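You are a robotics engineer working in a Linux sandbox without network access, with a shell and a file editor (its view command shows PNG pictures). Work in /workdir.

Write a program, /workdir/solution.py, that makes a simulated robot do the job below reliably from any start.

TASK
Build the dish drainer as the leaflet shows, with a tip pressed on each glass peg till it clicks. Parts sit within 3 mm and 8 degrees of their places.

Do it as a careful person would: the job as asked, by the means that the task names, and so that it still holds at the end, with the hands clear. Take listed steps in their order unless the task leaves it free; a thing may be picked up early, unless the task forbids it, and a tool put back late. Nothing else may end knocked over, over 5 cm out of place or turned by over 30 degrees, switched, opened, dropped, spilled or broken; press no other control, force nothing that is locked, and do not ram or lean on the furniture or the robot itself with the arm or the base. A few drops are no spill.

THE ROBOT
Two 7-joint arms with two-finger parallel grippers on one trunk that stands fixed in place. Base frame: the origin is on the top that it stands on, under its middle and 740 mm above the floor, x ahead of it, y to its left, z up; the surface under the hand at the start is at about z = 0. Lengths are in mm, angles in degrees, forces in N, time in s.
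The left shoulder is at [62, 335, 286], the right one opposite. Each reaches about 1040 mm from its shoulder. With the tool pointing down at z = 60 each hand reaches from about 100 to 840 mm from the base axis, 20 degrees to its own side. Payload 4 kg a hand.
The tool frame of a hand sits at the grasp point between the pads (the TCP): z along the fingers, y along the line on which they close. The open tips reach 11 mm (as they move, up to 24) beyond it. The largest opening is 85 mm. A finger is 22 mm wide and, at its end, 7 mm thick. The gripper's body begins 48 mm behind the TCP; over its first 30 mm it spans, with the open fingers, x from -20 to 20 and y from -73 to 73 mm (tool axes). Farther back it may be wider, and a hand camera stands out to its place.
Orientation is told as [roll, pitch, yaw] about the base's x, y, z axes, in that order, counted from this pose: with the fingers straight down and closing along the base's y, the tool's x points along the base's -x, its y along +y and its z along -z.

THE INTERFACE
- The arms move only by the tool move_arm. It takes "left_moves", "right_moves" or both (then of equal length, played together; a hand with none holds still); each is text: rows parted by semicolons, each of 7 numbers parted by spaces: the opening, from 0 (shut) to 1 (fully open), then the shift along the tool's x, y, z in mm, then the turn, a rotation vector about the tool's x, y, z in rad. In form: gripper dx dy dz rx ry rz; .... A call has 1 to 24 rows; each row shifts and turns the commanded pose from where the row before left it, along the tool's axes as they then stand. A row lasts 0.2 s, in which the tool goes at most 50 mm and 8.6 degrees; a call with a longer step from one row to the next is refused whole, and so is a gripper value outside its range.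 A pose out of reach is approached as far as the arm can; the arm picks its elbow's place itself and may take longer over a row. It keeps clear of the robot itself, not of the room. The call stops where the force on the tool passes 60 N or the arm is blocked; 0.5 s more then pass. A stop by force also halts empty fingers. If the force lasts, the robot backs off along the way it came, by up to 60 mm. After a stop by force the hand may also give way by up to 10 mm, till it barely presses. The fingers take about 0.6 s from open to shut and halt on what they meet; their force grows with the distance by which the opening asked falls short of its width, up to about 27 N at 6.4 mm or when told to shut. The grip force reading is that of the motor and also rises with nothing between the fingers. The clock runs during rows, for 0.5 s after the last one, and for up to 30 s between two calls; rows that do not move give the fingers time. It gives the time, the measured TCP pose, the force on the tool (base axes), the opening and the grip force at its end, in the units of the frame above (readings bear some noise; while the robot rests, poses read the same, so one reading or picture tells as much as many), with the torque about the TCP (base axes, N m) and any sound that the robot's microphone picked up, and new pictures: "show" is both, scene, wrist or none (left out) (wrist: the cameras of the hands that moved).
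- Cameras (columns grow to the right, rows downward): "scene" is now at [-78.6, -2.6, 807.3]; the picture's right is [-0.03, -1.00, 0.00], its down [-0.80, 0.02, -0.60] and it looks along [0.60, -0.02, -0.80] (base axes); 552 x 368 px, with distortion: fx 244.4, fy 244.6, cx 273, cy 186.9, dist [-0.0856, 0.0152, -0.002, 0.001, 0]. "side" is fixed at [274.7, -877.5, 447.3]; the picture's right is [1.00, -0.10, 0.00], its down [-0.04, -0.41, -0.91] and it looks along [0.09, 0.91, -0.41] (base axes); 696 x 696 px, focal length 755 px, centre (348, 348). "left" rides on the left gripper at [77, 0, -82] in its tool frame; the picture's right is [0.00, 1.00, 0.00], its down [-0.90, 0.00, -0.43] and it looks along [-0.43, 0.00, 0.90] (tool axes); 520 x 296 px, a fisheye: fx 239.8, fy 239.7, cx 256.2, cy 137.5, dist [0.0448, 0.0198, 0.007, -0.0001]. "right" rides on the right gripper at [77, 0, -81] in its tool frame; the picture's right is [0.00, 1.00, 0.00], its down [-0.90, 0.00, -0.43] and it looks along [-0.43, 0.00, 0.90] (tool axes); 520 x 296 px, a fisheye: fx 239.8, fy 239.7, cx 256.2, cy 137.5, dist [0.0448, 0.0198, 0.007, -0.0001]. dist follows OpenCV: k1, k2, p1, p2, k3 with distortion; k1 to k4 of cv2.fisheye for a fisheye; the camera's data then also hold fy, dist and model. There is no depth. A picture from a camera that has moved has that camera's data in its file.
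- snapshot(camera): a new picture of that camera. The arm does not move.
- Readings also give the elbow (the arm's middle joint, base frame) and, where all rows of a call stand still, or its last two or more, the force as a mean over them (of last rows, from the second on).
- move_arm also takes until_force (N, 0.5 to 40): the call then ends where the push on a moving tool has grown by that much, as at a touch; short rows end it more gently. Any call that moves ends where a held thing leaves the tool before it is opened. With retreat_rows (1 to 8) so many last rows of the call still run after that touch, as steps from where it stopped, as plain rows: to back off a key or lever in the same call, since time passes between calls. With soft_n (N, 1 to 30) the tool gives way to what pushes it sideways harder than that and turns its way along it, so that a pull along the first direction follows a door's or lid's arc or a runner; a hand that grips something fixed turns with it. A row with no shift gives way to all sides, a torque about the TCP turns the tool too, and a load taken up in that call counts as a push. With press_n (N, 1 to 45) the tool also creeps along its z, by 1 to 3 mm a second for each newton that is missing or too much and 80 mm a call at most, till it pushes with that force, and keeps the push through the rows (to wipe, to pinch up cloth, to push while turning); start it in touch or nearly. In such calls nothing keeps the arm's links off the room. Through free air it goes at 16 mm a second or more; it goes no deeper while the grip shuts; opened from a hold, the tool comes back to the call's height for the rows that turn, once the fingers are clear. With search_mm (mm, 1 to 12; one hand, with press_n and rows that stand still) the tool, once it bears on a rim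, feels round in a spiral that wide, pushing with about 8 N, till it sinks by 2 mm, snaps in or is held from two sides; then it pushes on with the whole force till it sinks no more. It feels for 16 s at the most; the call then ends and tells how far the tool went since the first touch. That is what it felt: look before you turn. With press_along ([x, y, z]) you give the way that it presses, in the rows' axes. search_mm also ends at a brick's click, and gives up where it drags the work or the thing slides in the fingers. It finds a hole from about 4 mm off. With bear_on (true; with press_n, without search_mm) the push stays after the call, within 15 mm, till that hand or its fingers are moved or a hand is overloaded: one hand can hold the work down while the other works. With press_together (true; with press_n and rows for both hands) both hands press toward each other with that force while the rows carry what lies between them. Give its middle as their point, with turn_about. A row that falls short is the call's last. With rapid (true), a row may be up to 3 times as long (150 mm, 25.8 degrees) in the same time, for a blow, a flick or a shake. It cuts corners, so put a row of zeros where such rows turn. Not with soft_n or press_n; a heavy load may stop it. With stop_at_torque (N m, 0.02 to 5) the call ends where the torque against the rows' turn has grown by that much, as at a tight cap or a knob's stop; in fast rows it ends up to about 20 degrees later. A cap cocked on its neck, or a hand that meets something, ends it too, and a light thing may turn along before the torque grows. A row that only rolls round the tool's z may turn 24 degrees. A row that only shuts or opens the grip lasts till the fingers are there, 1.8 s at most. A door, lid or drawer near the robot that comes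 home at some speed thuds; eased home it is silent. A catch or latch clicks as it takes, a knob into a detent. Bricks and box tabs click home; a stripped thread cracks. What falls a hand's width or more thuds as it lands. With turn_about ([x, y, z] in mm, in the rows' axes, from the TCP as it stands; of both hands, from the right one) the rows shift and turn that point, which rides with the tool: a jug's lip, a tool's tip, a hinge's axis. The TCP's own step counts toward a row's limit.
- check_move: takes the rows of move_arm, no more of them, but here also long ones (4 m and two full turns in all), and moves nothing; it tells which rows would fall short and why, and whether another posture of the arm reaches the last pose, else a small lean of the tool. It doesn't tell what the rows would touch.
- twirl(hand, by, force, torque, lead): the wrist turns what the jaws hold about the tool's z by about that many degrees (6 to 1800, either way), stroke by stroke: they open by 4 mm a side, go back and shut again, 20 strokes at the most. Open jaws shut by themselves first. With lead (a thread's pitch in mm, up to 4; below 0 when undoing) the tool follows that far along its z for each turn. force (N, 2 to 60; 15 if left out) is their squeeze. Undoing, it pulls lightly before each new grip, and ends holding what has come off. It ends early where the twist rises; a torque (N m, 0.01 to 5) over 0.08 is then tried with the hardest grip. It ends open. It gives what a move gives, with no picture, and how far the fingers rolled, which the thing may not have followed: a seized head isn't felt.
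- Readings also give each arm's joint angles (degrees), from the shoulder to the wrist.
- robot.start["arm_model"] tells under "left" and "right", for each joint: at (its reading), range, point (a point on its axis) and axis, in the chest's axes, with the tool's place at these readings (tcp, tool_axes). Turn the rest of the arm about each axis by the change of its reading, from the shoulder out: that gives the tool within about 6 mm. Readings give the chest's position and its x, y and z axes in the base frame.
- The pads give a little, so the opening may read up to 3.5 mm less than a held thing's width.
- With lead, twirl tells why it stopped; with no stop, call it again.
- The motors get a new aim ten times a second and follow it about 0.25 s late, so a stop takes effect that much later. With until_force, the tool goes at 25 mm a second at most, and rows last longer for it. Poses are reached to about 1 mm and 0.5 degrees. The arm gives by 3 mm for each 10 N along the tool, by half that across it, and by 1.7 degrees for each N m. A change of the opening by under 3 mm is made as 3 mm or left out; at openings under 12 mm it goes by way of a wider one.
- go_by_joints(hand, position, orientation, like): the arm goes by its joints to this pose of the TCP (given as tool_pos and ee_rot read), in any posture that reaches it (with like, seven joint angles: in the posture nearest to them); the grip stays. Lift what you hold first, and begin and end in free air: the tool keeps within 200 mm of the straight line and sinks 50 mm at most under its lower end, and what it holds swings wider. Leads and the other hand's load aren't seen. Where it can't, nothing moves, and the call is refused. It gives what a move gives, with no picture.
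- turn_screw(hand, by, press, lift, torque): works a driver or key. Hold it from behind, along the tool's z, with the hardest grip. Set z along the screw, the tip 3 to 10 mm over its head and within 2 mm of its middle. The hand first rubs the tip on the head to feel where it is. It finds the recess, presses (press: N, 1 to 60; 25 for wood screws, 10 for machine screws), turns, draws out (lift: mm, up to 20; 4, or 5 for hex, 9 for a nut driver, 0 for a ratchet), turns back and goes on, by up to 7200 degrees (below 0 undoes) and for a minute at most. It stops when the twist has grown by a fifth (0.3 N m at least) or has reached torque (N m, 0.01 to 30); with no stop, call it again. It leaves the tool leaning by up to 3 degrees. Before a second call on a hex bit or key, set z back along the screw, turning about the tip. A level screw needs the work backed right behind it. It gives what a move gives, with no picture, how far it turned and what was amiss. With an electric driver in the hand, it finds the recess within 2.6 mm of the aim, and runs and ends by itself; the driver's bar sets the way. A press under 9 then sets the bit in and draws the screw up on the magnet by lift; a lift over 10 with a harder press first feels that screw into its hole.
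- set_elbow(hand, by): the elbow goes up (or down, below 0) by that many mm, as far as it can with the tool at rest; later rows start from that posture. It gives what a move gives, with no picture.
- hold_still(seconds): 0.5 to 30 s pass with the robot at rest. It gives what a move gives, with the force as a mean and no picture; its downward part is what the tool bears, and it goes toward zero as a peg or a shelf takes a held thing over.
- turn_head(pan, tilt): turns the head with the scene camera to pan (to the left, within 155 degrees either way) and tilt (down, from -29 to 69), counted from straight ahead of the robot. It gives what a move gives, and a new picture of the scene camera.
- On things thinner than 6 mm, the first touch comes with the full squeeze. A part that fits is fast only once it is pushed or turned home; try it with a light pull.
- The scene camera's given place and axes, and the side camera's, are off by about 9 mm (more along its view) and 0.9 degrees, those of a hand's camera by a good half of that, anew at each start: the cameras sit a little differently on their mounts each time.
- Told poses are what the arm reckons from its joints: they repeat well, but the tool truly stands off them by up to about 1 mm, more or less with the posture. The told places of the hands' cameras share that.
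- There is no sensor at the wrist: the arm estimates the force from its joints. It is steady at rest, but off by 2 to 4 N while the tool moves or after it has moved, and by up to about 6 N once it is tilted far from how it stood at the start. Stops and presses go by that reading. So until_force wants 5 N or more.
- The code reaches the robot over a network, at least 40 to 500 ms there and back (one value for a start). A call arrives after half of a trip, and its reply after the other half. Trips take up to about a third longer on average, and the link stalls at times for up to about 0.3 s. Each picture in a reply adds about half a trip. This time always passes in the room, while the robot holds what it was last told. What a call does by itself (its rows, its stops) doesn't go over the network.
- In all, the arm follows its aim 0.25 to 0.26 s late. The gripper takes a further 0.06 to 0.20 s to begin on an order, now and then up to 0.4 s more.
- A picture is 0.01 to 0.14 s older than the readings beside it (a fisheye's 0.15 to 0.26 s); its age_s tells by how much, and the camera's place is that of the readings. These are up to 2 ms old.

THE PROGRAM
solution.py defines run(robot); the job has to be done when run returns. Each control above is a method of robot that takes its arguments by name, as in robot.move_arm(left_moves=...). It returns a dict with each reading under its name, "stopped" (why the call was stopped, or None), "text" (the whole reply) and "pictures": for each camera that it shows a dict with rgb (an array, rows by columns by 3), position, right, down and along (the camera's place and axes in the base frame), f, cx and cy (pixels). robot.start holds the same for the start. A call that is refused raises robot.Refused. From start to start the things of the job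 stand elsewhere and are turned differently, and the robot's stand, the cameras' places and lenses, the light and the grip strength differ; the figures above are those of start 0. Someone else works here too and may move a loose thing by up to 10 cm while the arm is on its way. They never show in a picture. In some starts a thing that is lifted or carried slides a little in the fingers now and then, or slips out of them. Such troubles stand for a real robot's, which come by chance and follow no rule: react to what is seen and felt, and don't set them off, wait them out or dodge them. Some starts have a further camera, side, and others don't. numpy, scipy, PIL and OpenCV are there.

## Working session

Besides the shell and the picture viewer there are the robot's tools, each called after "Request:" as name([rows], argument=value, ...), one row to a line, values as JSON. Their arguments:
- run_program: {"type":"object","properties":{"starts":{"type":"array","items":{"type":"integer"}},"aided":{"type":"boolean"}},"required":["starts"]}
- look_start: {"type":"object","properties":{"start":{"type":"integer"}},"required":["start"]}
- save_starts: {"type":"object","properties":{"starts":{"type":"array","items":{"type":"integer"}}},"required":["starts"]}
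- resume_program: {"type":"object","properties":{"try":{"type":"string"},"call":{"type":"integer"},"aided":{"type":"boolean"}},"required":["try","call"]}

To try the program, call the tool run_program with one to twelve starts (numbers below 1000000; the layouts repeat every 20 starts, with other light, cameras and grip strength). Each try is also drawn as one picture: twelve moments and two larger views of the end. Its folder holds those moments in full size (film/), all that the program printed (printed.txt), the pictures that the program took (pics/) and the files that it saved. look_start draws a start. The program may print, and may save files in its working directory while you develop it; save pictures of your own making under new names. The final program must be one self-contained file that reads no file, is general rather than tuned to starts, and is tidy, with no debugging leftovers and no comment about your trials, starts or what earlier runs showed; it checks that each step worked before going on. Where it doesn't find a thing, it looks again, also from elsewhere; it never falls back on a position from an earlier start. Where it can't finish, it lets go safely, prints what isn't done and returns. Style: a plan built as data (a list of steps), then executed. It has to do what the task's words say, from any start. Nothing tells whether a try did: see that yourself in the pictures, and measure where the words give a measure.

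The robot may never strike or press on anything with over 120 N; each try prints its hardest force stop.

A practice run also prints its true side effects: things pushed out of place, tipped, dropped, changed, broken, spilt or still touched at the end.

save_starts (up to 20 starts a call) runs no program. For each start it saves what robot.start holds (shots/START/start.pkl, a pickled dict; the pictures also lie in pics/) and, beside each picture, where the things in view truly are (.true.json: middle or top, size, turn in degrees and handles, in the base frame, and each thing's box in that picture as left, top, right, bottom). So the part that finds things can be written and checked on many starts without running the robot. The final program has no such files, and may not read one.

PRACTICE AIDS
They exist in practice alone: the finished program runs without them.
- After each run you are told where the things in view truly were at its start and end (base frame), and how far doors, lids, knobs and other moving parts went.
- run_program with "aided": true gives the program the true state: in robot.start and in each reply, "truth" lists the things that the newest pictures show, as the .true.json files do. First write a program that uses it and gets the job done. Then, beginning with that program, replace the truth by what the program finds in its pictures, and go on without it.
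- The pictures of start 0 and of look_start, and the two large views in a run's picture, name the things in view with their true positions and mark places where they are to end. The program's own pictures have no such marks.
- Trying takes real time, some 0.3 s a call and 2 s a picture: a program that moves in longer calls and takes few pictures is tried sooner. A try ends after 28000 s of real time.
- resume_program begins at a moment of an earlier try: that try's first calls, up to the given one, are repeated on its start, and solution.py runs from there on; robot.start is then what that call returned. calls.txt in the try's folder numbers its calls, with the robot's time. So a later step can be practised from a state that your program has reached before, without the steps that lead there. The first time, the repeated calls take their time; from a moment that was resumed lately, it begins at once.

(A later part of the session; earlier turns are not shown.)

```bash
cd /workdir; cat src/c_vision.py src/d_arm.py
```

```text
# ---------------------------------------------------------------- pictures and model fitting


class Frame:
    """A pose that is being estimated, with what was expected of it (spreads in mm and degrees, own axes)."""

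    def __init__(self, T, mm=1.0, degrees=1.0):
        self.T, self.expected = T.copy(), T.copy()
        self.spread = np.r_[np.ones(3) * mm, np.radians(np.ones(3) * degrees)]


def chained(frames):
    T = np.eye(4)
    for frame in frames:
        T = T @ frame.T
    return T


Body = namedtuple("Body", "model chain")


class View:
    """A picture with its lens. The chain leads from the base to the camera; robot: the bodies of it in view."""

    def __init__(self, picture, chain, robot):
        self.chain, self.robot = chain, robot
        self.rgb = np.ascontiguousarray(picture["rgb"])
        self.smooth = cv2.GaussianBlur(self.rgb.astype(np.float32), (0, 0), 0.6)
        self.focal = np.array([picture["f"], picture.get("fy", picture["f"])])
        self.middle = np.array([picture["cx"], picture["cy"]])
        self.dist = np.array(picture.get("dist", np.zeros(5)), float)
        self.fisheye = picture.get("model") == "fisheye"
        self.size = np.array(self.rgb.shape[1::-1])

    @property
    def T(self):
        return chained(self.chain)

    def bent(self, xy):
        """The lens's distortion of ideal picture coordinates."""
        r2, k = (xy ** 2).sum(-1, keepdims=True), self.dist
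        if self.fisheye:
            return xy * (1 + r2 * (k[0] + r2 * (k[1] + r2 * (k[2] + r2 * k[3]))))
        r2 = np.minimum(r2, 3.0)
        return (xy * (1 + r2 * (k[0] + r2 * (k[1] + r2 * k[4])))
                + 2 * xy * (xy * k[[3, 2]]).sum(-1, keepdims=True) + r2 * k[[3, 2]])

    def pixels(self, points):
        p = carry(inverse(self.T), points)
        if self.fisheye:
            off = np.linalg.norm(p[..., :2], axis=-1, keepdims=True) + 1e-9
            xy = p[..., :2] / off * np.arctan2(off, p[..., 2:])
        else:
            xy = p[..., :2] / np.maximum(p[..., 2:], 1e-3)
        return self.bent(xy) * self.focal + self.middle

    def rays(self, pixels):
        target = (np.asarray(pixels, float) - self.middle) / self.focal
        xy = target.copy()
        for _ in range(12):
            xy += 0.8 * (target - self.bent(xy))
        if self.fisheye:
            angle = np.linalg.norm(xy, axis=-1, keepdims=True) + 1e-9
            local = np.concatenate([xy * np.sin(angle) / angle, np.cos(angle)], -1)
        else:
            local = unit(np.concatenate([xy, np.ones_like(xy[..., :1])], -1))
        return local @ self.T[:3, :3].T

    def on_level(self, pixels, z):
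        """Where the rays through these pixels meet a level plane."""
        rays, eye = self.rays(pixels), self.T[:3, 3]
        return eye + rays * (z - eye[2]) / np.minimum(rays[..., 2:], -1e-3)

    def inside(self, pixels, margin=3):
        return ((pixels >= margin) & (pixels <= self.size - 1 - margin)).all(-1)

    def colours(self, pixels):
        flat = pixels.reshape(-1, 2).astype(np.float32)
        flat = np.pad(flat, ((0, 256 - len(flat) % 256), (0, 0))).reshape(-1, 256, 2)
        found = cv2.remap(self.smooth, flat, None, cv2.INTER_CUBIC, borderMode=cv2.BORDER_REPLICATE)
        return found.reshape(-1, 3)[:pixels.size // 2].reshape(*pixels.shape[:-1], 3)


def placed(bodies):
    return Model.joined([body.model.at(chained(body.chain)) for body in bodies])


def expected_colours(scene, eye, rays):
    _, index, normal = scene.cast(eye, rays)
    colour = np.where(index[:, None] < 0, np.nan, scene.colour[index])
    return colour * (0.68 + 0.32 * normal[:, 2:].clip(0, 1))


# Shadows make brightness a poor guide, so colours are compared with most of it taken out.
SHADING = np.eye(3) - 0.65 / 3


class Edges:
    """The edges that a body should show in a view, each with the change of colour across it."""

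    def __init__(self, view, body, scene, spacing=3.0):
        self.view, self.body = view, body
        T, eye = chained(body.chain), view.T[:3, 3]
        points, tangents = body.model.at(T).outline(eye, spacing / view.focal[0])
        pixels = view.pixels(points)
        keep = view.inside(pixels)
        points, tangents, pixels = points[keep], tangents[keep], pixels[keep]
        keep = scene.cast(eye, unit(points - eye))[0] > np.linalg.norm(points - eye, axis=1) - 0.5
        points, tangents, pixels = points[keep], tangents[keep], pixels[keep]
        normals = unit(view.pixels(points + 0.1 * tangents) - pixels)[:, ::-1] * (1, -1)
        sides = view.rays(np.vstack([pixels + d * normals for d in (-1.8, -0.4, 0.4, 1.8)]))
        colours = expected_colours(scene, eye, sides).reshape(4, -1, 3)
        step, wide_step = colours[2] - colours[1], colours[3] - colours[0]
        keep = (np.linalg.norm(step, axis=1) > 28) & ((unit(step) * wide_step).sum(1) > 22)
        self.local = carry(inverse(T), points[keep])
        self.normals, self.change = normals[keep], unit(step[keep] @ SHADING)
        self.found, self.weight = pixels[keep], np.zeros(keep.sum())

    def points(self):
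        return carry(chained(self.body.chain), self.local)

    def search(self, reach):
        """Finds each edge in the picture, within so many pixels of its expected place."""
        pixels = self.view.pixels(self.points())
        offsets = np.arange(-reach - 1, reach + 1.01, 0.5)
        profile = self.view.colours(pixels[:, None] + offsets[:, None] * self.normals[:, None])
        slope = (profile[:, 2:] - profile[:, :-2]) @ SHADING
        fitting = np.einsum("nkc,nc->nk", slope, self.change)
        fitting *= fitting > 0.45 * np.linalg.norm(slope, axis=2)
        before, middle, after = fitting[:, :-2], fitting[:, 1:-1], fitting[:, 2:]
        offsets = offsets[2:-2]
        peaks = middle * ((middle >= before) & (middle > after))
        k = (np.sqrt(peaks) * np.exp(-0.5 * (offsets / reach) ** 2)).argmax(1)
        row = np.arange(len(k))
        bend = before[row, k] - 2 * middle[row, k] + after[row, k] - 1e-6
        fine = (0.25 * (before[row, k] - after[row, k]) / bend).clip(-0.25, 0.25)
        self.found = pixels + (offsets[k] + fine)[:, None] * self.normals
        self.weight = ((peaks[row, k] - 1) / 4).clip(0, 1)

    def errors(self):
        return ((self.view.pixels(self.points()) - self.found) * self.normals).sum(1)

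    def slopes(self, free):
        """How each error changes with each free frame's six numbers."""
        points = self.points()
        moved = self.view.pixels(points[:, None] + 0.01 * np.eye(3)) - self.view.pixels(points)[:, None]
        by_point = np.einsum("nkp,np->nk", moved, self.normals) / 0.01
        result = np.zeros((len(points), len(free), 6))
        for chain, sign in ((self.body.chain, 1), (self.view.chain, -1)):
            for depth, frame in enumerate(chain):
                if frame in free:
                    T = chained(chain[:depth + 1])
                    result[:, free.index(frame)] += sign * np.hstack(
                        [by_point @ T[:3, :3], np.cross(points - T[:3, 3], by_point) @ T[:3, :3]])
        return result.reshape(len(points), 6 * len(free))

    def confirmed(self, within=1.0):
        return (self.weight > 0.15) & (abs(self.errors()) < within)


Sight = namedtuple("Sight", "view bodies others")
EDGE_NOISE = 0.7


def fit(sights, free, reaches=(6, 3, 2), spacing=3.0):
    """Moves the free frames till the bodies' edges lie on those in the pictures. Returns the edges."""
    precision = np.concatenate([1 / frame.spread ** 2 for frame in free])
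    for reach in reaches:
        groups = []
        for sight in sights:
            scene = placed(sight.bodies + sight.others)
            groups += [Edges(sight.view, body, scene, spacing) for body in sight.bodies]
        for edges in groups:
            edges.search(reach)
        slopes = np.vstack([edges.slopes(free) for edges in groups])
        errors = np.concatenate([edges.errors() for edges in groups])
        weight = np.concatenate([edges.weight for edges in groups]) / EDGE_NOISE ** 2
        strayed = np.concatenate([twist_of(inverse(frame.expected) @ frame.T) for frame in free])
        step = np.zeros(len(precision))
        for scale in np.geomspace(reach / 2, max(0.45, reach / 6), 6):
            trust = weight / (1 + ((errors + slopes @ step) / scale) ** 2)
            step = -np.linalg.solve(slopes.T @ (slopes * trust[:, None]) + np.diag(precision),
                                    slopes.T @ (trust * errors) + precision * strayed)
        for frame, twist in zip(free, step.reshape(-1, 6)):
            frame.T = frame.T @ from_twist(twist)
    return groups


def agreement(groups, within=1.0):
    """The share of the expected edges that the pictures confirm."""
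    confirmed = np.concatenate([edges.confirmed(within) for edges in groups])
    return confirmed.sum() / max(len(confirmed), 12)
# ---------------------------------------------------------------- the arms

HAND_DOWN = pose(axes=np.diag([-1.0, 1, -1]))
ENDLESS = np.array([True, False, True, False, True, False, True])


class Kinematics:
    """One arm's joints (radians), for choosing postures and foreseeing joint moves."""

    def __init__(self, told, chest):
        self.points = carry(chest, told["point"])
        self.axes = unit(np.array(told["axis"]) @ chest[:3, :3].T)
        self.zero = np.radians(told["at"])
        self.limits = np.radians(told["range"])
        x, _, z = np.array(told["tool_axes"], float)
        self.tool = chest @ pose(told["tcp"], axes_along(z, x))
        self.foot = self.points[0] * (1, 1, 0)
        self.sense = np.sign(self.axes[0, 2])

    def forward(self, joints):
        """For each posture: the joints' points and axes, and the tool's pose."""
        n = len(joints)
        turns = Rotation.from_rotvec(((joints - self.zero)[..., None] * self.axes).reshape(-1, 3))
        turns = turns.as_matrix().reshape(n, 7, 3, 3)
        R, p = np.tile(np.eye(3), (n, 1, 1)), np.zeros((n, 3))
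        points, axes = np.empty((n, 7, 3)), np.empty((n, 7, 3))
        for k in range(7):
            points[:, k], axes[:, k] = R @ self.points[k] + p, R @ self.axes[k]
            R = R @ turns[:, k]
            p = points[:, k] - R @ self.points[k]
        tools = np.tile(np.eye(4), (n, 1, 1))
        tools[:, :3, :3], tools[:, :3, 3] = R @ self.tool[:3, :3], R @ self.tool[:3, 3] + p
        return points, axes, tools

    def strain(self, joints):
        """How awkward each posture is, and the slope of that."""
        half = (self.limits[:, 1] - self.limits[:, 0]) / 2
        used = ((joints - self.limits.mean(1)) / half).clip(-1.05, 1.05)
        sideways = np.array([0, 0, 0.25, 0, 0.04, 0, 0.02])
        return (used ** 10 + sideways * joints ** 2).sum(1), 10 * used ** 9 / half + 2 * sideways * joints

    def solve(self, targets, seeds, ease=0.0, rounds=24):
        """The postures near the seeds that reach the targets, and which of them do so inside the limits."""
        joints = np.array(seeds, float)
        for k in range(rounds):
            points, axes, tools = self.forward(joints)
            miss = np.hstack([(targets[:, :3, 3] - tools[:, :3, 3]) / 400,
                              Rotation.from_matrix(targets[:, :3, :3] @ tools[:, :3, :3].swapaxes(1, 2)).as_rotvec()])
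            J = np.concatenate([np.cross(axes, tools[:, None, :3, 3] - points) / 400, axes], 2).swapaxes(1, 2)
            wish = (-ease * self.strain(joints)[1]).clip(-0.3, 0.3) * (k < rounds - 5)
            rest = miss[..., None] - J @ wish[..., None]
            step = wish + (J.swapaxes(1, 2) @ np.linalg.solve(J @ J.swapaxes(1, 2) + 0.002 * np.eye(6), rest))[..., 0]
            joints += step / np.maximum(1, abs(step).max(1, keepdims=True) / 0.5)
            if ease:
                joints = np.where(ENDLESS, (joints + np.pi) % (2 * np.pi) - np.pi, joints)
        margin = np.radians([10, 6, 10, 4, 10, 5, 10])
        inside = ((joints > self.limits[:, 0] + margin) & (joints < self.limits[:, 1] - margin)).all(1)
        return joints, inside & (np.linalg.norm(miss, axis=1) < 0.004) & (joints[:, 3] > np.radians(18))

    def seeds(self, target):
        wrist = carry(target, (0, 0, -310)) - self.foot
        bearing = self.sense * np.arctan2(wrist[1], wrist[0])
        return [[bearing + 0.6 * elbow, 0.5, elbow, 1.6, -0.4 * elbow, 1.1, roll]
                for elbow in (-0.9, 0, 0.9) for roll in (-1.6, 1.6)]

    def link_balls(self, points):
        """The upper arm and the forearm as balls."""
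        along = np.vstack([np.linspace(points[1], points[3], 8)[2:], np.linspace(points[3], points[5], 7)[1:]])
        return np.column_stack([along, np.full(len(along), 56.0)])

    def column(self):
        return Model.of([rod(self.foot, self.foot + 170 * Z, 47, UNKNOWN),
                         rod(self.foot + 170 * Z, self.foot + 335 * Z, 60, UNKNOWN)])


class Setback(Exception):
    """An action did not go as planned."""


class Slipped(Setback):
    """The thing in hand has left the fingers."""


class Arm:
    """One arm's readings and plain moves. Poses are true ones: told ones, set right by what the camera saw."""

    def __init__(self, rig, name):
        self.rig, self.name = rig, name
        start = rig.reading
        chest = pose(start["chest position"], Rotation.from_matrix(np.transpose(start["chest axes"])).as_matrix())
        self.kin = Kinematics(start["arm_model"][name], chest)
        self.asked = min(self.opening, FULL_OPENING)
        self.error = np.eye(4)
        self.mount = None
        self.load, self.job, self.held_width = None, None, None

    def read(self, what):
        return self.rig.reading[f"{self.name}_{what}"]

    @property
    def told(self):
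        turned = Rotation.from_euler("xyz", self.read("ee_rot"), degrees=True).as_matrix()
        return pose(self.read("tool_pos"), turned) @ HAND_DOWN

    @property
    def T(self):
        return self.error @ self.told

    @property
    def joints(self):
        return np.radians(self.read("joint angles"))

    @property
    def opening(self):
        return self.read("gripper_width")

    @property
    def push(self):
        """The upward force on the tool."""
        return self.read("contact_force")[2]

    @property
    def clicked(self):
        heard = self.rig.reading["text"].partition("heard:")[2].partition("\n")[0]
        return "snap" in heard or "click" in heard

    def row(self, twist=np.zeros(6)):
        return " ".join(f"{value:.5f}" for value in (self.asked / FULL_OPENING, *twist))

    def play(self, rows, **options):
        self.rig.call("move_arm", **{f"{self.name}_moves": "; ".join(rows)}, **options)
        return self.rig.reading["stopped"]

    def rows_between(self, start, end, step):
        distance, angle = gap_between(start, end)
        n = int(max(distance / step, angle / 7) + 1)
        spin = twist_of(inverse(start) @ end)[3:] / n
        rows, axes = [], start[:3, :3]
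        for _ in range(n):
            rows.append(self.row(np.r_[axes.T @ (end - start)[:3, 3] / n, spin]))
            axes = axes @ cv2.Rodrigues(spin)[0]
        return rows

    def glide(self, *poses, step=40.0, rest=0, **options):
        """Straight through the poses. Returns why the move was stopped, if it was."""
        steps = np.broadcast_to(step, len(poses))
        rows = [row for leg in zip((self.T, *poses), poses, steps) for row in self.rows_between(*leg)]
        rows += [self.row()] * rest
        for k in range(0, len(rows), 24):
            stopped = self.play(rows[k:k + 24], **options)
            if stopped:
                return stopped
        return None

    def grip(self, opening):
        self.asked = float(np.clip(opening, 0, FULL_OPENING))
        self.play([self.row()] * 2)

    def check_load(self):
        left = "left the tool" in (self.rig.reading.get("stopped") or "")
        if self.load and (left or self.opening < self.held_width - 2.5):
            raise Slipped(f"the {self.load.kind.name} slipped out of the {self.name} hand")

    def swing(self, joints, T):
        """By the joints to this pose, in this posture."""
        told = inverse(self.error) @ T @ HAND_DOWN
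        self.rig.call("go_by_joints", hand=self.name, position=told[:3, 3].tolist(), like=np.degrees(joints).tolist(),
                      orientation=Rotation.from_matrix(told[:3, :3]).as_euler("xyz", degrees=True).tolist())
        return self.rig.reading["stopped"]

    def look(self):
        """A view from the hand's camera; its chain is the tool's frame and the camera's mount."""
        self.play([self.row()] * 2, show="wrist")
        pictures = self.rig.reading["pictures"]
        picture = pictures.get(self.name) or self.rig.robot.snapshot(camera=self.name)["pictures"][self.name]
        if self.mount is None:
            self.mount = Frame(inverse(self.told) @ camera_pose(picture), (4, 4, 8), 0.6)
        tool = Frame(self.T, 0.4, 0.08)
        robot = [Body(finger_model(self.opening), [tool]), Body(hand_mask(self.opening), [tool]),
                 Body(Model.joined([self.kin.column(), self.rig.other(self).solids()]), [])]
        if self.load:
            robot.append(Body(self.load.kind.model, [tool] + self.load.chain))
        return View(picture, [tool, self.mount], robot)

    def adopt(self, view):
        """Takes over where the newest view shows the tool to be."""
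        self.error = view.chain[0].T @ inverse(self.told)

    def balls(self):
        points, _, _ = self.kin.forward(self.joints[None])
        return np.vstack([self.kin.link_balls(points[0]), balls_at(self.T, np.vstack(hand_balls(self.opening)))])

    def solids(self):
        return Model.joined([as_solids(self.balls()), self.kin.column()])


def camera_pose(picture):
    return pose(picture["position"], axes_along(picture["along"], picture["right"]))


class Rig:
    """The robot and its newest readings."""

    def __init__(self, robot):
        self.robot, self.reading = robot, robot.start
        self.arms = [Arm(self, "left"), Arm(self, "right")]

    def call(self, control, **arguments):
        try:
            self.reading = getattr(self.robot, control)(**arguments)
        except self.robot.Refused as refusal:
            raise Setback(f"{control} was refused: {refusal}") from None

    def other(self, arm):
        return self.arms[arm is self.arms[0]]

    def head_view(self, pan, tilt):
        self.call("turn_head", pan=pan, tilt=tilt)
        picture = self.reading["pictures"]["scene"]
        return View(picture, [Frame(camera_pose(picture), 12, 1.5)], [Body(arm.solids(), []) for arm in self.arms])
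```

```bash
cd /workdir; cat src/e_scene.py
```

```text
# ---------------------------------------------------------------- what is where

SKY = np.array([0, 0, 1e5])
CLOSE, IN_RANGE, IN_SIGHT = 230.0, 400.0, 560.0
PRESENT = 0.5
Hint = namedtuple("Hint", "spot colour weight")


def hinged(T, about, mm, degrees):
    """A chain of frames for a pose, whose first frame is free about another pose."""
    return [Frame(about, mm, degrees), Frame(inverse(about) @ T)]


def ground_under(points, solids):
    """The height of the topmost solid at each point's place."""
    rays = unit(points * (1, 1, 0) - SKY)
    return (SKY[2] + solids.cast(SKY, rays)[0] * rays[:, 2]).clip(0, 130)


def settled(kind, rest, T, solids):
    """The pose in which a part comes to lie on the solids near this one, on that side, leaning if it must."""
    middle, heading = carry(T, kind.middle), T[:3, :3] @ rest[0, :3]
    T = pose(middle, axes_along(Z, heading)) @ rest
    points = carry(T, kind.hull) - middle
    core = carry(T, kind.hull.clip(kind.hull.min(0) + 2.5, kind.hull.max(0) - 2.5))
    need = ground_under(core, solids) - (points + middle)[:, 2]
    lean = (-0.3, 0.3) if kind.size > 50 else (0, 0)
    lift, a, b = linprog([1, 0, 0], -np.column_stack([np.ones(len(points)), points[:, :2]]), -need,
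                         bounds=[(None, None), lean, lean]).x
    return shift(*middle + lift * Z) @ from_twist([0, 0, 0, b, -a, 0]) @ shift(*-middle) @ T


def level_grid(xs, ys, z, step):
    return np.stack(np.meshgrid(np.arange(*xs, step), np.arange(*ys, step), [z], indexing="ij"), -1)[:, :, 0] * 1.0


def match_kit(view, hiding, step=6):
    """The kit's rough pose from its look from above, and how well that matches."""
    def signs(rgb):
        rgb = rgb + 8.0
        return np.float32(np.stack([2 * np.log(rgb[..., 2] / rgb[..., 0]).clip(-0.7, 0.3),
                                    np.log(rgb.mean(-1)).clip(4.3, 6)], -1))

    spots = level_grid((-210, 150), (-460, 460), TRAY_FLOOR, step)
    pattern = signs(expected_colours(Model.joined([KIT, TABLE]), SKY, unit(spots - SKY).reshape(-1, 3)))
    pattern = ((pattern - pattern.mean(0)) / pattern.std(0)).reshape(*spots.shape[:2], 2)
    area, eye = level_grid((-300, 1000), (-1000, 1000), TRAY_FLOOR, step), view.T[:3, 3]
    pixels = view.pixels(area)
    shown = view.inside(pixels) & (hiding.cast(eye, unit(area - eye).reshape(-1, 3))[1] < 0).reshape(area.shape[:2])
    seen = signs(view.colours(pixels))
    seen = np.float32((seen - seen[shown].mean(0)) / seen[shown].std(0) * shown[..., None])
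    found = []
    for yaw in range(-45, 46, 3):
        cells = np.float32((carry(turn(Z, yaw), area) - area[0, 0]) / step)
        scores = cv2.matchTemplate(cv2.remap(seen, cells[..., 1], cells[..., 0], cv2.INTER_LINEAR), pattern, cv2.TM_CCORR)
        place = area[np.unravel_index(scores.argmax(), scores.shape)] - spots[0, 0]
        found.append((scores.max(), turn(Z, yaw) @ shift(*place)))
    return max(found, key=lambda pair: pair[0])[1]


class Part:
    """One part. Its chain ends in its pose, and the first frame tells how freely that may be set right."""

    def __init__(self, kind, chain, seen_from=0.0, standing=False, slot=None):
        self.kind, self.chain, self.seen_from, self.standing, self.slot = kind, chain, seen_from, standing, slot
        self.home = False

    @classmethod
    def lying(cls, kind, T, seen_from=np.inf, play=1):
        lean = 0.5 * play
        return cls(kind, hinged(T, shift(*carry(T, kind.middle)), (8, 8, 0.3 * play), (lean, lean, 15)), seen_from)

    @classmethod
    def in_stand(cls, kind, T):
        degrees = {PEG: (1, 1, 0.1), HOOP: (2.5, 0.3, 0.5), DIVIDER: (0.4, 2, 1.5)}[kind]
        return cls(kind, hinged(T, T, (1.5, 1.5, 0.3), degrees), standing=True)

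    @classmethod
    def in_slot(cls, slot, T, play=0.2):
        degrees = {PEG: 1, TIP: 1, HOOP: (2.5, 0.3, 0.3), DIVIDER: (0.5, 1.5, 1)}.get(slot.kind, 0.3)
        return cls(slot.kind, hinged(T, T, (0.5, 0.5, play), degrees), standing=True, slot=slot)

    @classmethod
    def held(cls, kind, T, grasp, play=1):
        """A part between the fingers; its chain starts at the tool."""
        pinch = shift(z=finger_end(grasp.width) - 10)
        return cls(kind, hinged(T, pinch, (1.2 * play, 0.3, 0.7 * play), (grasp.play, 1.5 * play, 0.5)))

    @property
    def T(self):
        return chained(self.chain)

    @property
    def middle(self):
        return carry(self.T, self.kind.middle)

    @property
    def body(self):
        return Body(self.kind.model, self.chain)


class Scene:
    """The kit, the parts, and whatever else was seen on the table."""

    def __init__(self, rig):
        self.rig, self.kit, self.parts = rig, None, []
        self.clutter, self.hints = np.zeros((0, 4)), []

    def loose(self, kind=None):
        return [part for part in self.parts if part.slot is None and kind in (None, part.kind)]

    def missing(self):
        """The kinds of which not all parts are accounted for."""
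        known = [part.kind for part in self.parts + [arm.load for arm in self.rig.arms if arm.load]]
        return [kind for kind in KINDS if known.count(kind) < kind.count]

    def stocked(self, kinds=KINDS):
        """The parts that come in stands, as they are when none has been taken."""
        return [Part.in_stand(kind, self.kit.T @ shift(*xy, MAT_TOP)) for kind in kinds for xy in STANDS.get(kind, ())]

    def niches(self, kind):
        """A part of this kind for each vacant stand or slot that it may have dropped into."""
        parts = self.stocked([kind]) + [Part.in_slot(slot, self.goal(slot), 3) for slot in PLAN
                                        if slot.kind is kind and all(map(self.fitted, slot.hosts))]
        return [part for part in parts if self.nearest(kind, part.middle, 15) is None]

    def nearest(self, kind, spot, within):
        return min((part for part in self.parts if part.kind is kind and np.linalg.norm(part.middle - spot) < within),
                   key=lambda part: np.linalg.norm(part.middle - spot), default=None)

    def supports(self, without=()):
        """What a part can lie on."""
        return Model.joined([KIT.at(self.kit.T), TABLE.at(self.kit.T)] + [
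            part.kind.model.at(part.T) for part in self.parts if part.slot and part not in without])

    def obstacles(self, without=(), apart_from=None):
        return Model.joined(
            [KIT.at(self.kit.T), TABLE.at(self.kit.T), ROOM.at(self.kit.T), TRUNK]
            + ([as_solids(self.clutter)] if len(self.clutter) else [])
            + [arm.kin.column() for arm in self.rig.arms if arm is not apart_from]
            + [part.kind.model.at(part.T) for part in self.parts if part not in without])

    def sight(self, view, bodies):
        """These bodies in a view, with all else that it shows."""
        others = [Body(model, [self.kit]) for model in (TRAY, BOARD, TABLE, ROOM)] + [Body(TRUNK, [])]
        others += [part.body for part in self.parts] + view.robot
        return Sight(view, bodies, [other for other in others if not any(
            other.model is body.model and other.chain[-1:] == body.chain[-1:] for body in bodies)])

    def refine(self, part, views, reaches=(5, 3, 2)):
        return fit([self.sight(view, [part.body]) for view in views], part.chain[:1], reaches, 2.0)

    def visible(self, view, part):
        """The share of a part that nothing hides from a view."""
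        points, eye = carry(part.T, part.kind.hull), view.T[:3, 3]
        distance = placed(self.sight(view, [part.body]).others).cast(eye, unit(points - eye))[0]
        return np.mean(view.inside(view.pixels(points), 1) & (distance > np.linalg.norm(points - eye, axis=1) - 4))

    def confirm(self, part, view, least=PRESENT):
        """Fits a part to the view if that shows it where it is thought to be."""
        before = part.chain[0].T
        if agreement(self.refine(part, [view]), 1.2) > least:
            return True
        part.chain[0].T = before
        return False

    def fitted(self, name):
        return next((part for part in self.parts if part.slot and part.slot.name == name), None)

    def goal(self, slot):
        """Where a slot's part belongs, going by the tray and by the parts that take it."""
        T = self.kit.T @ slot.place
        if not slot.hosts:
            return T
        hosts, points = [self.fitted(name) for name in slot.hosts], carry(T, slot.kind.hull)
        due = [self.kit.T @ host.slot.place for host in hosts]
        moved = np.array([carry(host.kind.nearest(host.T, D) @ inverse(D), points) for host, D in zip(hosts, due)])
        nearest = np.argmin([host.kind.model.at(D).clearance(points) for host, D in zip(hosts, due)], 0)
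        moved = moved[nearest, np.arange(len(points))]
        spin = Rotation.align_vectors(moved - moved.mean(0), points - points.mean(0))[0].as_matrix()
        return pose(moved.mean(0), spin) @ shift(*-points.mean(0)) @ T

    def update(self, view, study=None):
        """Checks the parts that lie about against a view, and finds missing ones. Near ones are studied afresh."""
        restudied = []
        for part in self.loose():
            distance, before = np.linalg.norm(part.middle - view.T[:3, 3]), part.chain[0].T
            if part is not study and (part.standing or distance > IN_RANGE or self.visible(view, part) < 0.75):
                continue
            if not self.confirm(part, view):
                self.parts.remove(part)
            elif part is study and not part.standing or distance < CLOSE < part.seen_from:
                self.parts.remove(part)
                restudied.append(part)
                part.seen_from = distance
            elif distance > part.seen_from > 0:
                part.chain[0].T = before
        for kind in self.missing():
            for part in self.niches(kind):
                if (kind in self.missing() and np.linalg.norm(part.middle - view.T[:3, 3]) < IN_RANGE
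                        and self.visible(view, part) > 0.45 and self.confirm(part, view, 0.65)):
                    self.parts.append(part)
        if self.missing():
            self.discover(view)
        for part in restudied:
            if part.kind in self.missing() and self.nearest(part.kind, part.middle, 14) is None:
                self.parts.append(part)

    def discover(self, view):
        """Adds the parts that explain the view's stray patches of colour; notes patches that want a better look."""
        ground = Ground(view, placed(self.sight(view, []).others))
        self.note_clutter(ground)
        for colour in (TEAL, BAMBOO, CREAM):
            evidence = ground.evidence(colour)
            for _ in range(8 if colour == TEAL else 4):
                kinds = [kind for kind in self.missing() if kind.colour == colour]
                patch, area, spot = ground.largest_patch(evidence) if kinds else (None, 0, None)
                if area < (70 if colour == TEAL else 450):
                    break
                kinds = [kind for kind in kinds if area < 1.5 * kind.size ** 2]
                part, covered = None, patch
                if np.linalg.norm(spot - view.T[:3, 3]) < IN_RANGE:
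                    part, covered = self.explain(Matcher(view, evidence, patch), kinds)
                evidence[covered] = 0
                if part:
                    self.parts.append(part)
                elif kinds:
                    self.hints.append(Hint(spot, colour, min(area / 200 if colour == TEAL else area / 2000, 1)))

    def explain(self, matcher, kinds):
        """The part that best accounts for a patch, or None, and the pixels that this deals with."""
        view, supports, patch = matcher.view, self.supports(), matcher.patch
        guesses = [(score, kind, rest, T) for kind in kinds for rest in kind.rests
                   for score, T in matcher.guesses(kind, rest, supports)]
        guesses.sort(key=lambda guess: -guess[0])
        tried = []
        for score, kind, rest, T in guesses[:6]:
            if score < max(0.75 * guesses[0][0], 0.25 * matcher.evidence[patch].sum()):
                break
            if self.visible(view, Part(kind, [Frame(T)])) < 0.75:
                if tried:
                    continue
                break
            part, hits = self.lay(kind, rest, T, view, supports)
            covered = matcher.silhouette(kind, part.T)
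            inside = matcher.evidence[covered]
            if hits.sum() > PRESENT * max(len(hits), 12) and inside.sum() > 0:
                tried.append((inside.sum(), 2 * hits.sum() - len(hits), rest is kind.rests[0], part, covered))
        if not tried:
            return None, patch
        most_filled, most_edges = (max(max(entry[k] for entry in tried), 1) for k in (0, 1))
        *_, part, covered = max(tried, key=lambda t: 2 * t[0] / most_filled + t[1] / most_edges + 0.1 * t[2])
        return part, cv2.dilate(np.uint8(covered), np.ones((5, 5))) > 0

    def lay(self, kind, rest, T, view, supports):
        """Fits a part that lies on the supports, or else on something unknown. Tells which edges are confirmed."""
        distance = np.linalg.norm(carry(T, kind.middle) - view.T[:3, 3])
        for reaches in ((6, 4), (2,)):
            part = Part.lying(kind, settled(kind, rest, T, supports), distance)
            hits, T = self.refine(part, [view], reaches)[0].confirmed(), part.T
        if kind.size > 50 and hits.sum() < 0.8 * len(hits):
            propped = Part.lying(kind, T, distance, play=12)
            more = self.refine(propped, [view], (8, 5, 3, 2))[0].confirmed()
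            if more.sum() > hits.sum() + 0.15 * len(hits):
                return propped, more
        return part, hits

    def note_clutter(self, ground):
        """Things that are no part of the kit, told by their red, become obstacles."""
        row, column = np.nonzero(ground.evidence(RED) > 0)
        if len(row):
            spots = ground.view.on_level(np.column_stack([column, row]), 16)
            self.clutter = np.pad(thinned(np.vstack([self.clutter[:, :3], spots]), 25), ((0, 0), (0, 1)), constant_values=20)


class Ground:
    """The parts of a view that should show the bare tray, board or table, and what else they show."""

    def __init__(self, view, scene):
        self.view = view
        pixels = np.stack(np.meshgrid(*(np.arange(1, n + 2, 3) for n in view.size)), -1)
        distance, index, _ = scene.cast(view.T[:3, 3], view.rays(pixels).reshape(-1, 3))
        self.distance, index = (cv2.resize(np.float32(layer.reshape(pixels.shape[:2])), None, fx=3, fy=3,
                                           interpolation=cv2.INTER_NEAREST)[:view.size[1], :view.size[0]]
                                for layer in (distance, index))
        tray, kit = len(TRAY.kind), len(KIT.kind)
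        self.open = self.shrunk((index >= 0) & (index <= kit), 5) & (self.distance < IN_SIGHT)
        self.tray, self.rim = (~self.shrunk(~where, 5) for where in ((index >= 0) & (index < tray), index == tray))
        self.mat, self.table = index == tray + 1, ~self.shrunk(index != kit, 5)
        self.red, self.green, self.blue = np.log(view.smooth + 6).transpose(2, 0, 1)

    @staticmethod
    def shrunk(mask, size):
        return cv2.erode(np.uint8(mask), np.ones((size, size))) > 0

    @staticmethod
    def excess(values, where, usual, spread):
        """By how much the values stand out from those round about on a surface."""
        level = usual
        for limit in (4 * spread, spread):
            weight = np.float32(where & (abs(values - level) < limit))
            total, count = (cv2.blur(cv2.blur(layer, (45, 45)), (45, 45)) for layer in (values * weight, weight))
            level = (total + 0.01 * usual) / (count + 0.01)
        return values - level

    def drilled(self):
        """Above zero round small dark holes on the table, by which a rail shows where its colour does not."""
        ring = cv2.circle(np.zeros((13, 13), np.uint8), (6, 6), 6, 1)
        holes = (cv2.erode(self.green, ring) - self.green > 0.45) & self.table & self.open
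        if not holes.any():
            return -1.0
        radius = int(9 * self.view.focal[0] / np.median(self.distance[holes]))
        disc = cv2.getStructuringElement(cv2.MORPH_ELLIPSE, (2 * radius + 1,) * 2)
        return np.where(cv2.erode(cv2.dilate(np.uint8(holes), disc, iterations=3), disc, iterations=2), 0.03, -1.0)

    def evidence(self, colour):
        """For each pixel, from -1 to 1, whether it has this colour; 0 where the view cannot tell."""
        yellow = self.green - self.blue
        if colour == TEAL:
            score = (self.green - self.red - 0.17) / 0.1
        elif colour == RED:
            score = (self.red - self.green - 0.6) / 0.1
        else:
            over_wood = self.excess(yellow, self.table & self.open, 0.36, 0.06)
            if colour == BAMBOO:
                score = np.where(self.table, np.maximum(over_wood - 0.075, self.drilled()), yellow - 0.33) / 0.04
                score = np.minimum(score, (self.red - self.green) / 0.05) * ~self.rim
            else:
                usual = np.median(self.green[self.mat]) if self.mat.any() else 5.0
                over_mat = self.excess(self.green, self.mat, usual, 0.12)
                score = np.where(self.table, (-over_wood - 0.14) / 0.04, (over_mat - 0.18) / 0.08)
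                score = np.minimum(score, (self.red - self.green + 0.1) / 0.05) * ~self.tray
        return np.float32(score.clip(-1, 1) * self.open)

    def largest_patch(self, evidence):
        """The largest patch that speaks for a colour: its pixels, its area in square mm and its place."""
        solid = cv2.morphologyEx(np.uint8(evidence > 0), cv2.MORPH_OPEN, np.ones((4, 4)))
        count, labels = cv2.connectedComponents(cv2.dilate(solid, np.ones((3, 3))) | cv2.dilate(solid, np.ones((15, 15))) & self.rim)
        labels = labels * solid
        scale = np.where(solid, self.distance / self.view.focal[0], 0)
        areas = np.bincount(labels.ravel(), scale.ravel() ** 2, count)
        if count < 2:
            return None, 0, None
        patch = labels == areas.argmax()
        return patch, areas.max(), self.view.on_level(np.argwhere(patch).mean(0)[::-1], 30)


def outline_mask(pixels, shape):
    corners = cv2.convexHull(np.int32(np.round(16 * pixels)))
    return cv2.fillConvexPoly(np.zeros(shape, np.float32), corners, 1.0, shift=4)


class Matcher:
    """Slides a part's silhouette over a patch of colour."""

    def __init__(self, view, evidence, patch):
        self.view, self.evidence, self.patch = view, evidence, patch
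        pixels = np.argwhere(patch)[:, ::-1]
        self.centre, self.span = pixels.mean(0), np.ptp(pixels, axis=0).max()

    def silhouette(self, kind, T):
        return outline_mask(self.view.pixels(carry(T, kind.tinted)), self.evidence.shape) > 0

    def guesses(self, kind, rest, supports):
        """The best places for a part that lies this way, each with its score."""
        tinted = carry(rest, kind.tinted)
        middle = (tinted.min(0) + tinted.max(0)) / 2
        height = middle[2] - carry(rest, kind.hull)[:, 2].min()
        level = height + MAT_TOP
        for _ in range(2):
            level = height + min(ground_under(self.view.on_level(self.centre[None], level), supports)[0], 45)
        spot = self.view.on_level(self.centre, level)
        if self.patch.sum() < 0.3 * self.silhouette(kind, shift(*spot - middle) @ rest).sum():
            return []
        stride = max(1, int(np.ptp(tinted, axis=0).min() * self.view.focal[0] / np.linalg.norm(spot - self.view.T[:3, 3]) / 7))
        coarse, play = cv2.blur(self.evidence, (stride, stride)), self.span // (3 * stride) + 3

        def match(yaw):
            T = shift(*spot) @ turn(Z, yaw) @ shift(*-middle) @ rest
            cells = self.view.pixels(carry(T, kind.tinted)) / stride
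            low = np.floor(cells.min(0))
            size = np.int32(cells.max(0) - low) + 2
            window = np.stack(np.meshgrid(*(np.arange(-play, n + play) for n in size)), -1) + low
            scores = cv2.matchTemplate(cv2.remap(coarse, np.float32(window * stride), None, cv2.INTER_NEAREST),
                                       outline_mask(cells - low, size[::-1]), cv2.TM_CCORR)
            slid = (np.array(np.unravel_index(scores.argmax(), scores.shape))[::-1] - play) * stride
            return scores.max() * stride ** 2, yaw, shift(*self.view.on_level(self.centre + slid, level) - spot) @ T

        on_axis = abs(rest[2, 2]) > 0.9
        if on_axis and kind.round:
            return [match(0)[::2]]
        best = max(match(yaw) for yaw in range(0, 180 if on_axis else 360, 20))
        for step in (10, 5, 2.5, 1.25)[:4 if kind.size > 50 else 1]:
            best = max(best, match(best[1] - step), match(best[1] + step))
        return [best[::2]] + ([] if on_axis else [match(best[1] + 180)[::2]])
```

```bash
cd /workdir; cat src/f_paths.py src/g_looking.py
```

```text
# ---------------------------------------------------------------- choosing postures and travelling between them

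# A path is a list of tool poses, each with the fingers' opening there.
Option = namedtuple("Option", "path cost")
Reach = namedtuple("Reach", "arm path joints cost")
FINGER_ROOM, HAND_ROOM, ARM_ROOM, TRAVEL_ROOM = 0.7, 3.0, 15.0, 18.0
CLEAR_HEIGHT = 165.0


def raised(T, by):
    return shift(z=by) @ T


def backed(T, by):
    return T @ shift(z=-by)


def hand_room(path, solids):
    """Spare room round the hand along a path; below zero where it would touch."""
    stops = [path[0]]
    for (start, _), (end, opening) in zip(path, path[1:]):
        count = int(gap_between(start, end)[0] / 12) + 1
        stops += [(start + (end - start) * (k + 1) / count, opening) for k in range(count)]
    room = np.inf
    for T, opening in sorted(stops, key=lambda stop: stop[0][2, 3]):
        fingers, rest = hand_balls(opening)
        balls = np.vstack([fingers + (0, 0, 0, FINGER_ROOM), rest + (0, 0, 0, HAND_ROOM)])
        room = min(room, ball_gap(balls_at(T, balls), solids))
        if room < 0:
            break
    return room


def roomy(options, solids, least=0.0):
    """The options that the hand has room for, the tight ones made dearer."""
    rooms = [hand_room(option.path, solids) for option in options]
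    return [Option(option.path, option.cost + 0.6 / (1 + room)) for option, room in zip(options, rooms) if room >= least]


class Mover:
    """Finds postures that an arm can take without touching anything, and brings it there."""

    def __init__(self, rig, scene):
        self.rig, self.scene = rig, scene

    def reach(self, arm, options, start):
        """The cheapest way for an arm to follow one of the options, coming from a posture; or None."""
        if not options:
            return None
        kin, solids = arm.kin, self.scene.obstacles(apart_from=arm)
        seeds = np.array([kin.seeds(option.path[0][0]) for option in options])
        tries = seeds.shape[1]
        joints, good, strain, stages = seeds.reshape(-1, 7), True, 0, []
        for k in range(len(options[0].path)):
            targets = np.repeat([option.path[k][0] for option in options], tries, 0)
            joints, reached = kin.solve(targets, joints, *((0.0, 6) if k else (0.5, 24)))
            good, strain = good & reached, np.maximum(strain, kin.strain(joints)[0])
            stages.append(joints)
        stages = np.stack(stages, 1)
        costs = np.repeat([option.cost for option in options], tries) + strain + 0.25 * abs(stages[:, 0] - start).max(1)
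        for k in sorted(np.nonzero(good)[0], key=lambda k: costs[k]):
            if all(ball_gap(kin.link_balls(points), solids) > ARM_ROOM for points in kin.forward(stages[k])[0]):
                return Reach(arm, options[k // tries].path, stages[k], costs[k])
        return None

    def reaches(self, options):
        """The way of each empty hand to follow one of the options, the cheapest first."""
        found = [self.reach(arm, options, arm.joints) for arm in self.rig.arms if arm.load is None]
        return sorted(filter(None, found), key=lambda reach: reach.cost + self.changeover(reach.arm))

    def carried(self, arm):
        """The hand and its load as balls in the tool's frame."""
        balls = list(hand_balls(arm.opening))
        if arm.load:
            balls.append(balls_at(arm.load.T, arm.load.kind.skin))
        return np.vstack(balls)

    def swing_is_clear(self, arm, start, end, room):
        count = int(np.degrees(abs(end - start).max()) / 5) + 4
        points, _, tools = arm.kin.forward(np.linspace(start, end, count))
        other = as_solids(self.rig.other(arm).balls())
        solids = Model.joined([self.scene.obstacles(), other])
        around = Model.joined([self.scene.obstacles(apart_from=arm), other])
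        hand = self.carried(arm)
        return all(ball_gap(balls_at(tool, hand), solids) > room and ball_gap(arm.kin.link_balls(p), around) > 5
                   for p, tool in zip(points, tools))

    def heights(self, arm, T, joints):
        """This pose and higher ones, each with its posture."""
        balls = balls_at(T, self.carried(arm))
        lowest = (balls[:, 2] - balls[:, 3]).min()
        result = [(T, joints)]
        for level in (CLEAR_HEIGHT - 70, CLEAR_HEIGHT, CLEAR_HEIGHT + 70):
            if level > lowest + 15:
                higher = raised(T, level - lowest)
                found, reached = arm.kin.solve(higher[None], result[-1][1][None], rounds=10)
                if not reached[0] or ball_gap(balls_at(higher, hand_balls(arm.opening)[1]), self.scene.obstacles()) < 0:
                    break
                result.append((higher, found[0]))
        return result

    def route(self, arm, T, joints):
        """A pose to rise to, postures to swing through, and the pose to come down from."""
        ends = sorted(itertools.product(self.heights(arm, arm.T, arm.joints), self.heights(arm, T, joints)),
                      key=lambda pair: pair[0][0][2, 3] + pair[1][0][2, 3])
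        for room in (TRAVEL_ROOM, TRAVEL_ROOM / 3):
            for (up, start), (down, end) in ends:
                if self.swing_is_clear(arm, start, end, room):
                    return up, [start, end], down
            for (up, start), (down, end) in (ends[-1], ends[0]):
                for share in (0.5, 0.2, 0.8):
                    via = start + share * (end - start)
                    via[1:6] = np.radians([5, np.degrees(via[2]) / 2, 85, 0, 80])
                    if self.swing_is_clear(arm, start, via, room) and self.swing_is_clear(arm, via, end, room):
                        return up, [start, via, end], down
        raise Setback(f"the {arm.name} arm has no free way to its goal")

    def stages(self, arm, start, end):
        """Cuts a joint move into pieces that each keep near to a straight line."""
        places = arm.kin.forward(np.linspace(start, end, 9))[2][:, :3, 3]
        astray = np.linalg.norm(places - np.linspace(places[0], places[-1], 9), axis=1).max()
        if astray < 130 and places[:, 2].min() > min(places[0, 2], places[-1, 2]) - 30:
            return [end]
        return self.stages(arm, start, (start + end) / 2) + self.stages(arm, (start + end) / 2, end)

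    def go(self, reach):
        """Brings an arm to the start of its path, with the other one out of the way."""
        self.park(self.rig.other(reach.arm))
        self.travel(reach.arm, reach.path[0][0], reach.joints[0])

    def travel(self, arm, T, joints):
        """Brings the tool to a pose in free air, in the given posture."""
        up, postures, down = self.route(arm, T, joints)
        if up[2, 3] > arm.T[2, 3] + 1:
            self.expect(arm, arm.glide(up))
        steps = [q for a, b in zip(postures, postures[1:]) for q in self.stages(arm, a, b)]
        for q in steps[:-1]:
            self.expect(arm, arm.swing(q, arm.kin.forward(q[None])[2][0]))
        self.expect(arm, arm.swing(steps[-1], down))
        if down is not T:
            self.expect(arm, arm.glide(T))
        if gap_between(arm.T, T)[0] > 6:
            raise Setback(f"the {arm.name} arm fell short of its goal")

    def expect(self, arm, stopped):
        """Checks a move through free air."""
        arm.check_load()
        if stopped:
            raise Setback(f"the {arm.name} arm was stopped: {stopped}")

    def rise(self, arm):
        """Lifts a hand clear of the parts."""
        top = self.heights(arm, arm.T, arm.joints)[:3][-1][0]
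        if top[2, 3] > arm.T[2, 3] + 1:
            self.expect(arm, arm.glide(top))

    def set_fingers(self, arm, opening):
        """Opens or narrows an empty hand, higher up if it has no room for that here."""
        if hand_room([(arm.T, max(opening, arm.opening))], self.scene.obstacles()) < 5:
            self.rise(arm)
        if abs(arm.opening - opening) > 1.5:
            arm.grip(opening)

    def parking(self, arm):
        return np.radians([10 * arm.kin.sense * np.sign(arm.kin.foot[1]), -18, 0, 72, 0, 58, 0])

    def parked(self, arm):
        return abs(arm.joints - self.parking(arm)).max() < 0.3

    def changeover(self, arm):
        """The cost of getting the other arm out of this one's way."""
        return 0 if self.parked(self.rig.other(arm)) else 0.4

    def park(self, arm):
        if not self.parked(arm):
            self.travel(arm, arm.kin.forward(self.parking(arm)[None])[2][0], self.parking(arm))
# ---------------------------------------------------------------- looking about

HEAD_TURNS = [(0, 55), (25, 55), (-25, 55), (0, 40), (45, 45), (-45, 45)]
CALIBRATION_VIEWS = [(180, 15), (180, 35), (180, -12), (110, 10), (250, 10), (140, 30), (220, 30), (60, 15)]


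def aimed(spot, distance, yaw, pitch):
    """The tool's pose that shows a spot in the middle of the hand's camera."""
    axes = (turn(Z, yaw) @ turn(Y, pitch) @ HAND_DOWN)[:3, :3]
    return pose(spot - axes @ (np.array([77, 0, -82]) + distance * np.array([-0.43, 0, 0.9])), axes)


class Lookout:
    """Finds the kit, sets the cameras right, and searches for parts."""

    def __init__(self, rig, scene, mover):
        self.rig, self.scene, self.mover = rig, scene, mover
        self.unseen = np.zeros((0, 3))

    def kit_bodies(self):
        return [Body(TRAY, [self.scene.kit]), Body(BOARD, [self.scene.kit])]

    def find_kit(self):
        for pan, tilt in HEAD_TURNS:
            view = self.rig.head_view(pan, tilt)
            self.scene.kit = Frame(match_kit(view, placed(view.robot)), (20, 20, 0.5), (0.05, 0.05, 3))
            sight = self.scene.sight(view, self.kit_bodies())
            if agreement(fit([sight], view.chain, (6, 4, 2), 2.0)) > 0.55:
                self.scene.parts = self.scene.stocked()
                return
        raise Setback("the tray was not found")

    def calibrate(self, arm):
        """Finds how the hand's camera sits on the hand, from several views of the tray. Returns the views."""
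        views, first = [], all(other.mount is None for other in self.rig.arms)
        self.mover.set_fingers(arm, FULL_OPENING)
        for yaw, pitch in CALIBRATION_VIEWS:
            path = [(aimed(carry(self.scene.kit.T, (0, 0, 25)), 270, yaw, pitch), FULL_OPENING)]
            reach = self.mover.reach(arm, roomy([Option(path, 0)], self.scene.obstacles()), arm.joints)
            if reach is None:
                continue
            self.mover.go(reach)
            views.append(arm.look())
            if len(views) >= 4 and self.fit_camera(arm, views, first):
                return views
        raise Setback(f"the {arm.name} hand's camera could not be set right")

    def fit_camera(self, arm, views, first):
        start = match_kit(views[0], placed(views[0].robot)) if first else self.scene.kit.T
        kit = Frame(start, (15, 15, 1.5) if first else 0.6, (0.2, 0.2, 3) if first else 0.1)
        arm.mount.T = arm.mount.expected.copy()
        sights = [Sight(view, [Body(TRAY, [kit]), view.robot[0]], [Body(BOARD, [kit])] + view.robot[1:]) for view in views]
        fit(sights, [kit, arm.mount], (14, 12, 8, 6), 5.0)
        edges = fit(sights, [kit, arm.mount] + [view.chain[0] for view in views], (4, 3, 2, 2))
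        if agreement(edges) < 0.65:
            return False
        if first:
            self.scene.kit = Frame(kit.T)
            self.scene.parts = self.scene.stocked()
        arm.error = self.scene.kit.T @ inverse(kit.T)
        for view in views:
            view.chain[0].T = view.chain[0].expected = arm.error @ view.chain[0].T
        return True

    def view_of(self, spot, distance, avoid=()):
        """A view of a spot by the hand that has it easiest, from a side other than those of the given views."""
        options = [Option([(aimed(spot, distance + more, yaw, pitch), FULL_OPENING)], 0.01 * abs(pitch - 18) + more / 100)
                   for yaw in range(0, 360, 45) for pitch in (18, -5, 40) for more in (0, 70)]
        options = [option for option in options if self.shows(option.path[0][0], spot)
                   and all(gap_between(option.path[0][0], view.chain[0].T)[1] > 50 for view in avoid)]
        for reach in self.mover.reaches(roomy(options, self.scene.obstacles(), TRAVEL_ROOM)):
            try:
                self.mover.set_fingers(reach.arm, FULL_OPENING)
                self.mover.go(reach)
            except Setback:
                continue
            return reach.arm.look()
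        return None

    def shows(self, T, spot):
        """Whether nothing that is known stands in the line of sight."""
        eye = carry(T, (77, 0, -82))
        return self.scene.obstacles().cast(eye, unit(spot - eye)[None])[0][0] > np.linalg.norm(spot - eye) - 50

    def take_in(self, view):
        self.scene.update(view)
        eye = view.T[:3, 3]
        distance = np.linalg.norm(self.unseen - eye, axis=1)
        free = placed(self.scene.sight(view, []).others).cast(eye, unit(self.unseen - eye))[0] > distance - 15
        self.unseen = self.unseen[~(free & view.inside(view.pixels(self.unseen), 12) & (distance < 460))]

    def table_spots(self):
        spots = carry(self.scene.kit.T, level_grid((-380, 200), (-680, 700), 30, 40).reshape(-1, 3))
        fixed = Model.joined([ROOM.at(self.scene.kit.T), TRUNK] + [arm.kin.column() for arm in self.rig.arms])
        return spots[(fixed.clearance(spots) > 10) & (spots[:, 0] > 0)]

    def next_spot(self, near, visited):
        """Where a missing part was glimpsed, or else the unseen stretch of the table that is nearest to a spot."""
        def promise(hint):
            visits = sum(np.linalg.norm(hint.spot - spot) < 60 for spot, _ in visited)
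            known = [part.kind.model.at(part.T) for part in self.scene.parts if part.kind.colour == hint.colour]
            if len(self.scene.clutter) and hint.colour != TEAL:
                known.append(as_solids(self.scene.clutter))
            room = Model.joined(known).clearance(hint.spot[None])[0] if known else 60
            return hint.weight * 0.35 ** visits * np.clip(room / 40, 0.1, 1)

        colours = [kind.colour for kind in self.scene.missing()]
        best = max((hint for hint in self.scene.hints if hint.colour in colours), key=promise, default=None)
        if best and promise(best) > 0.2:
            return best.spot
        if not len(self.unseen):
            self.unseen = self.table_spots()
        weight = np.exp(-np.linalg.norm(self.unseen - near, axis=1) / 150)
        apart = np.linalg.norm(self.unseen[:, None] - self.unseen, axis=2)
        best = (np.exp(-(apart / 130) ** 2) @ weight).argmax()
        spot, self.unseen = self.unseen[best], self.unseen[apart[best] > 60]
        return spot

    def search(self, near, views=(), limit=24):
        """Looks over the table, outward from a spot, till every part is accounted for."""
        self.unseen, visited = self.table_spots(), []
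        for view in views:
            self.take_in(view)
        while self.scene.missing() and len(visited) < limit:
            spot = self.next_spot(near, visited)
            view = self.view_of(spot, 260, [view for seen, view in visited if view and np.linalg.norm(seen - spot) < 60][-2:])
            visited.append((spot, view))
            if view:
                self.take_in(view)
        self.scene.hints = []

    def inspect(self, part):
        """A close look at a part, to be sure how it lies."""
        view = self.view_of(part.middle, 190)
        if view:
            self.scene.update(view, part)
        for seen in self.scene.loose(part.kind):
            if np.linalg.norm(seen.middle - part.middle) < 15:
                seen.seen_from = min(seen.seen_from, CLOSE)

    def prepare(self):
        self.find_kit()
        arms = sorted(self.rig.arms, key=lambda arm: -arm.kin.foot[1])
        views = [view for arm in arms for view in self.calibrate(arm)]
        self.search(carry(self.scene.kit.T, (-180, 0, 30)), views)
```

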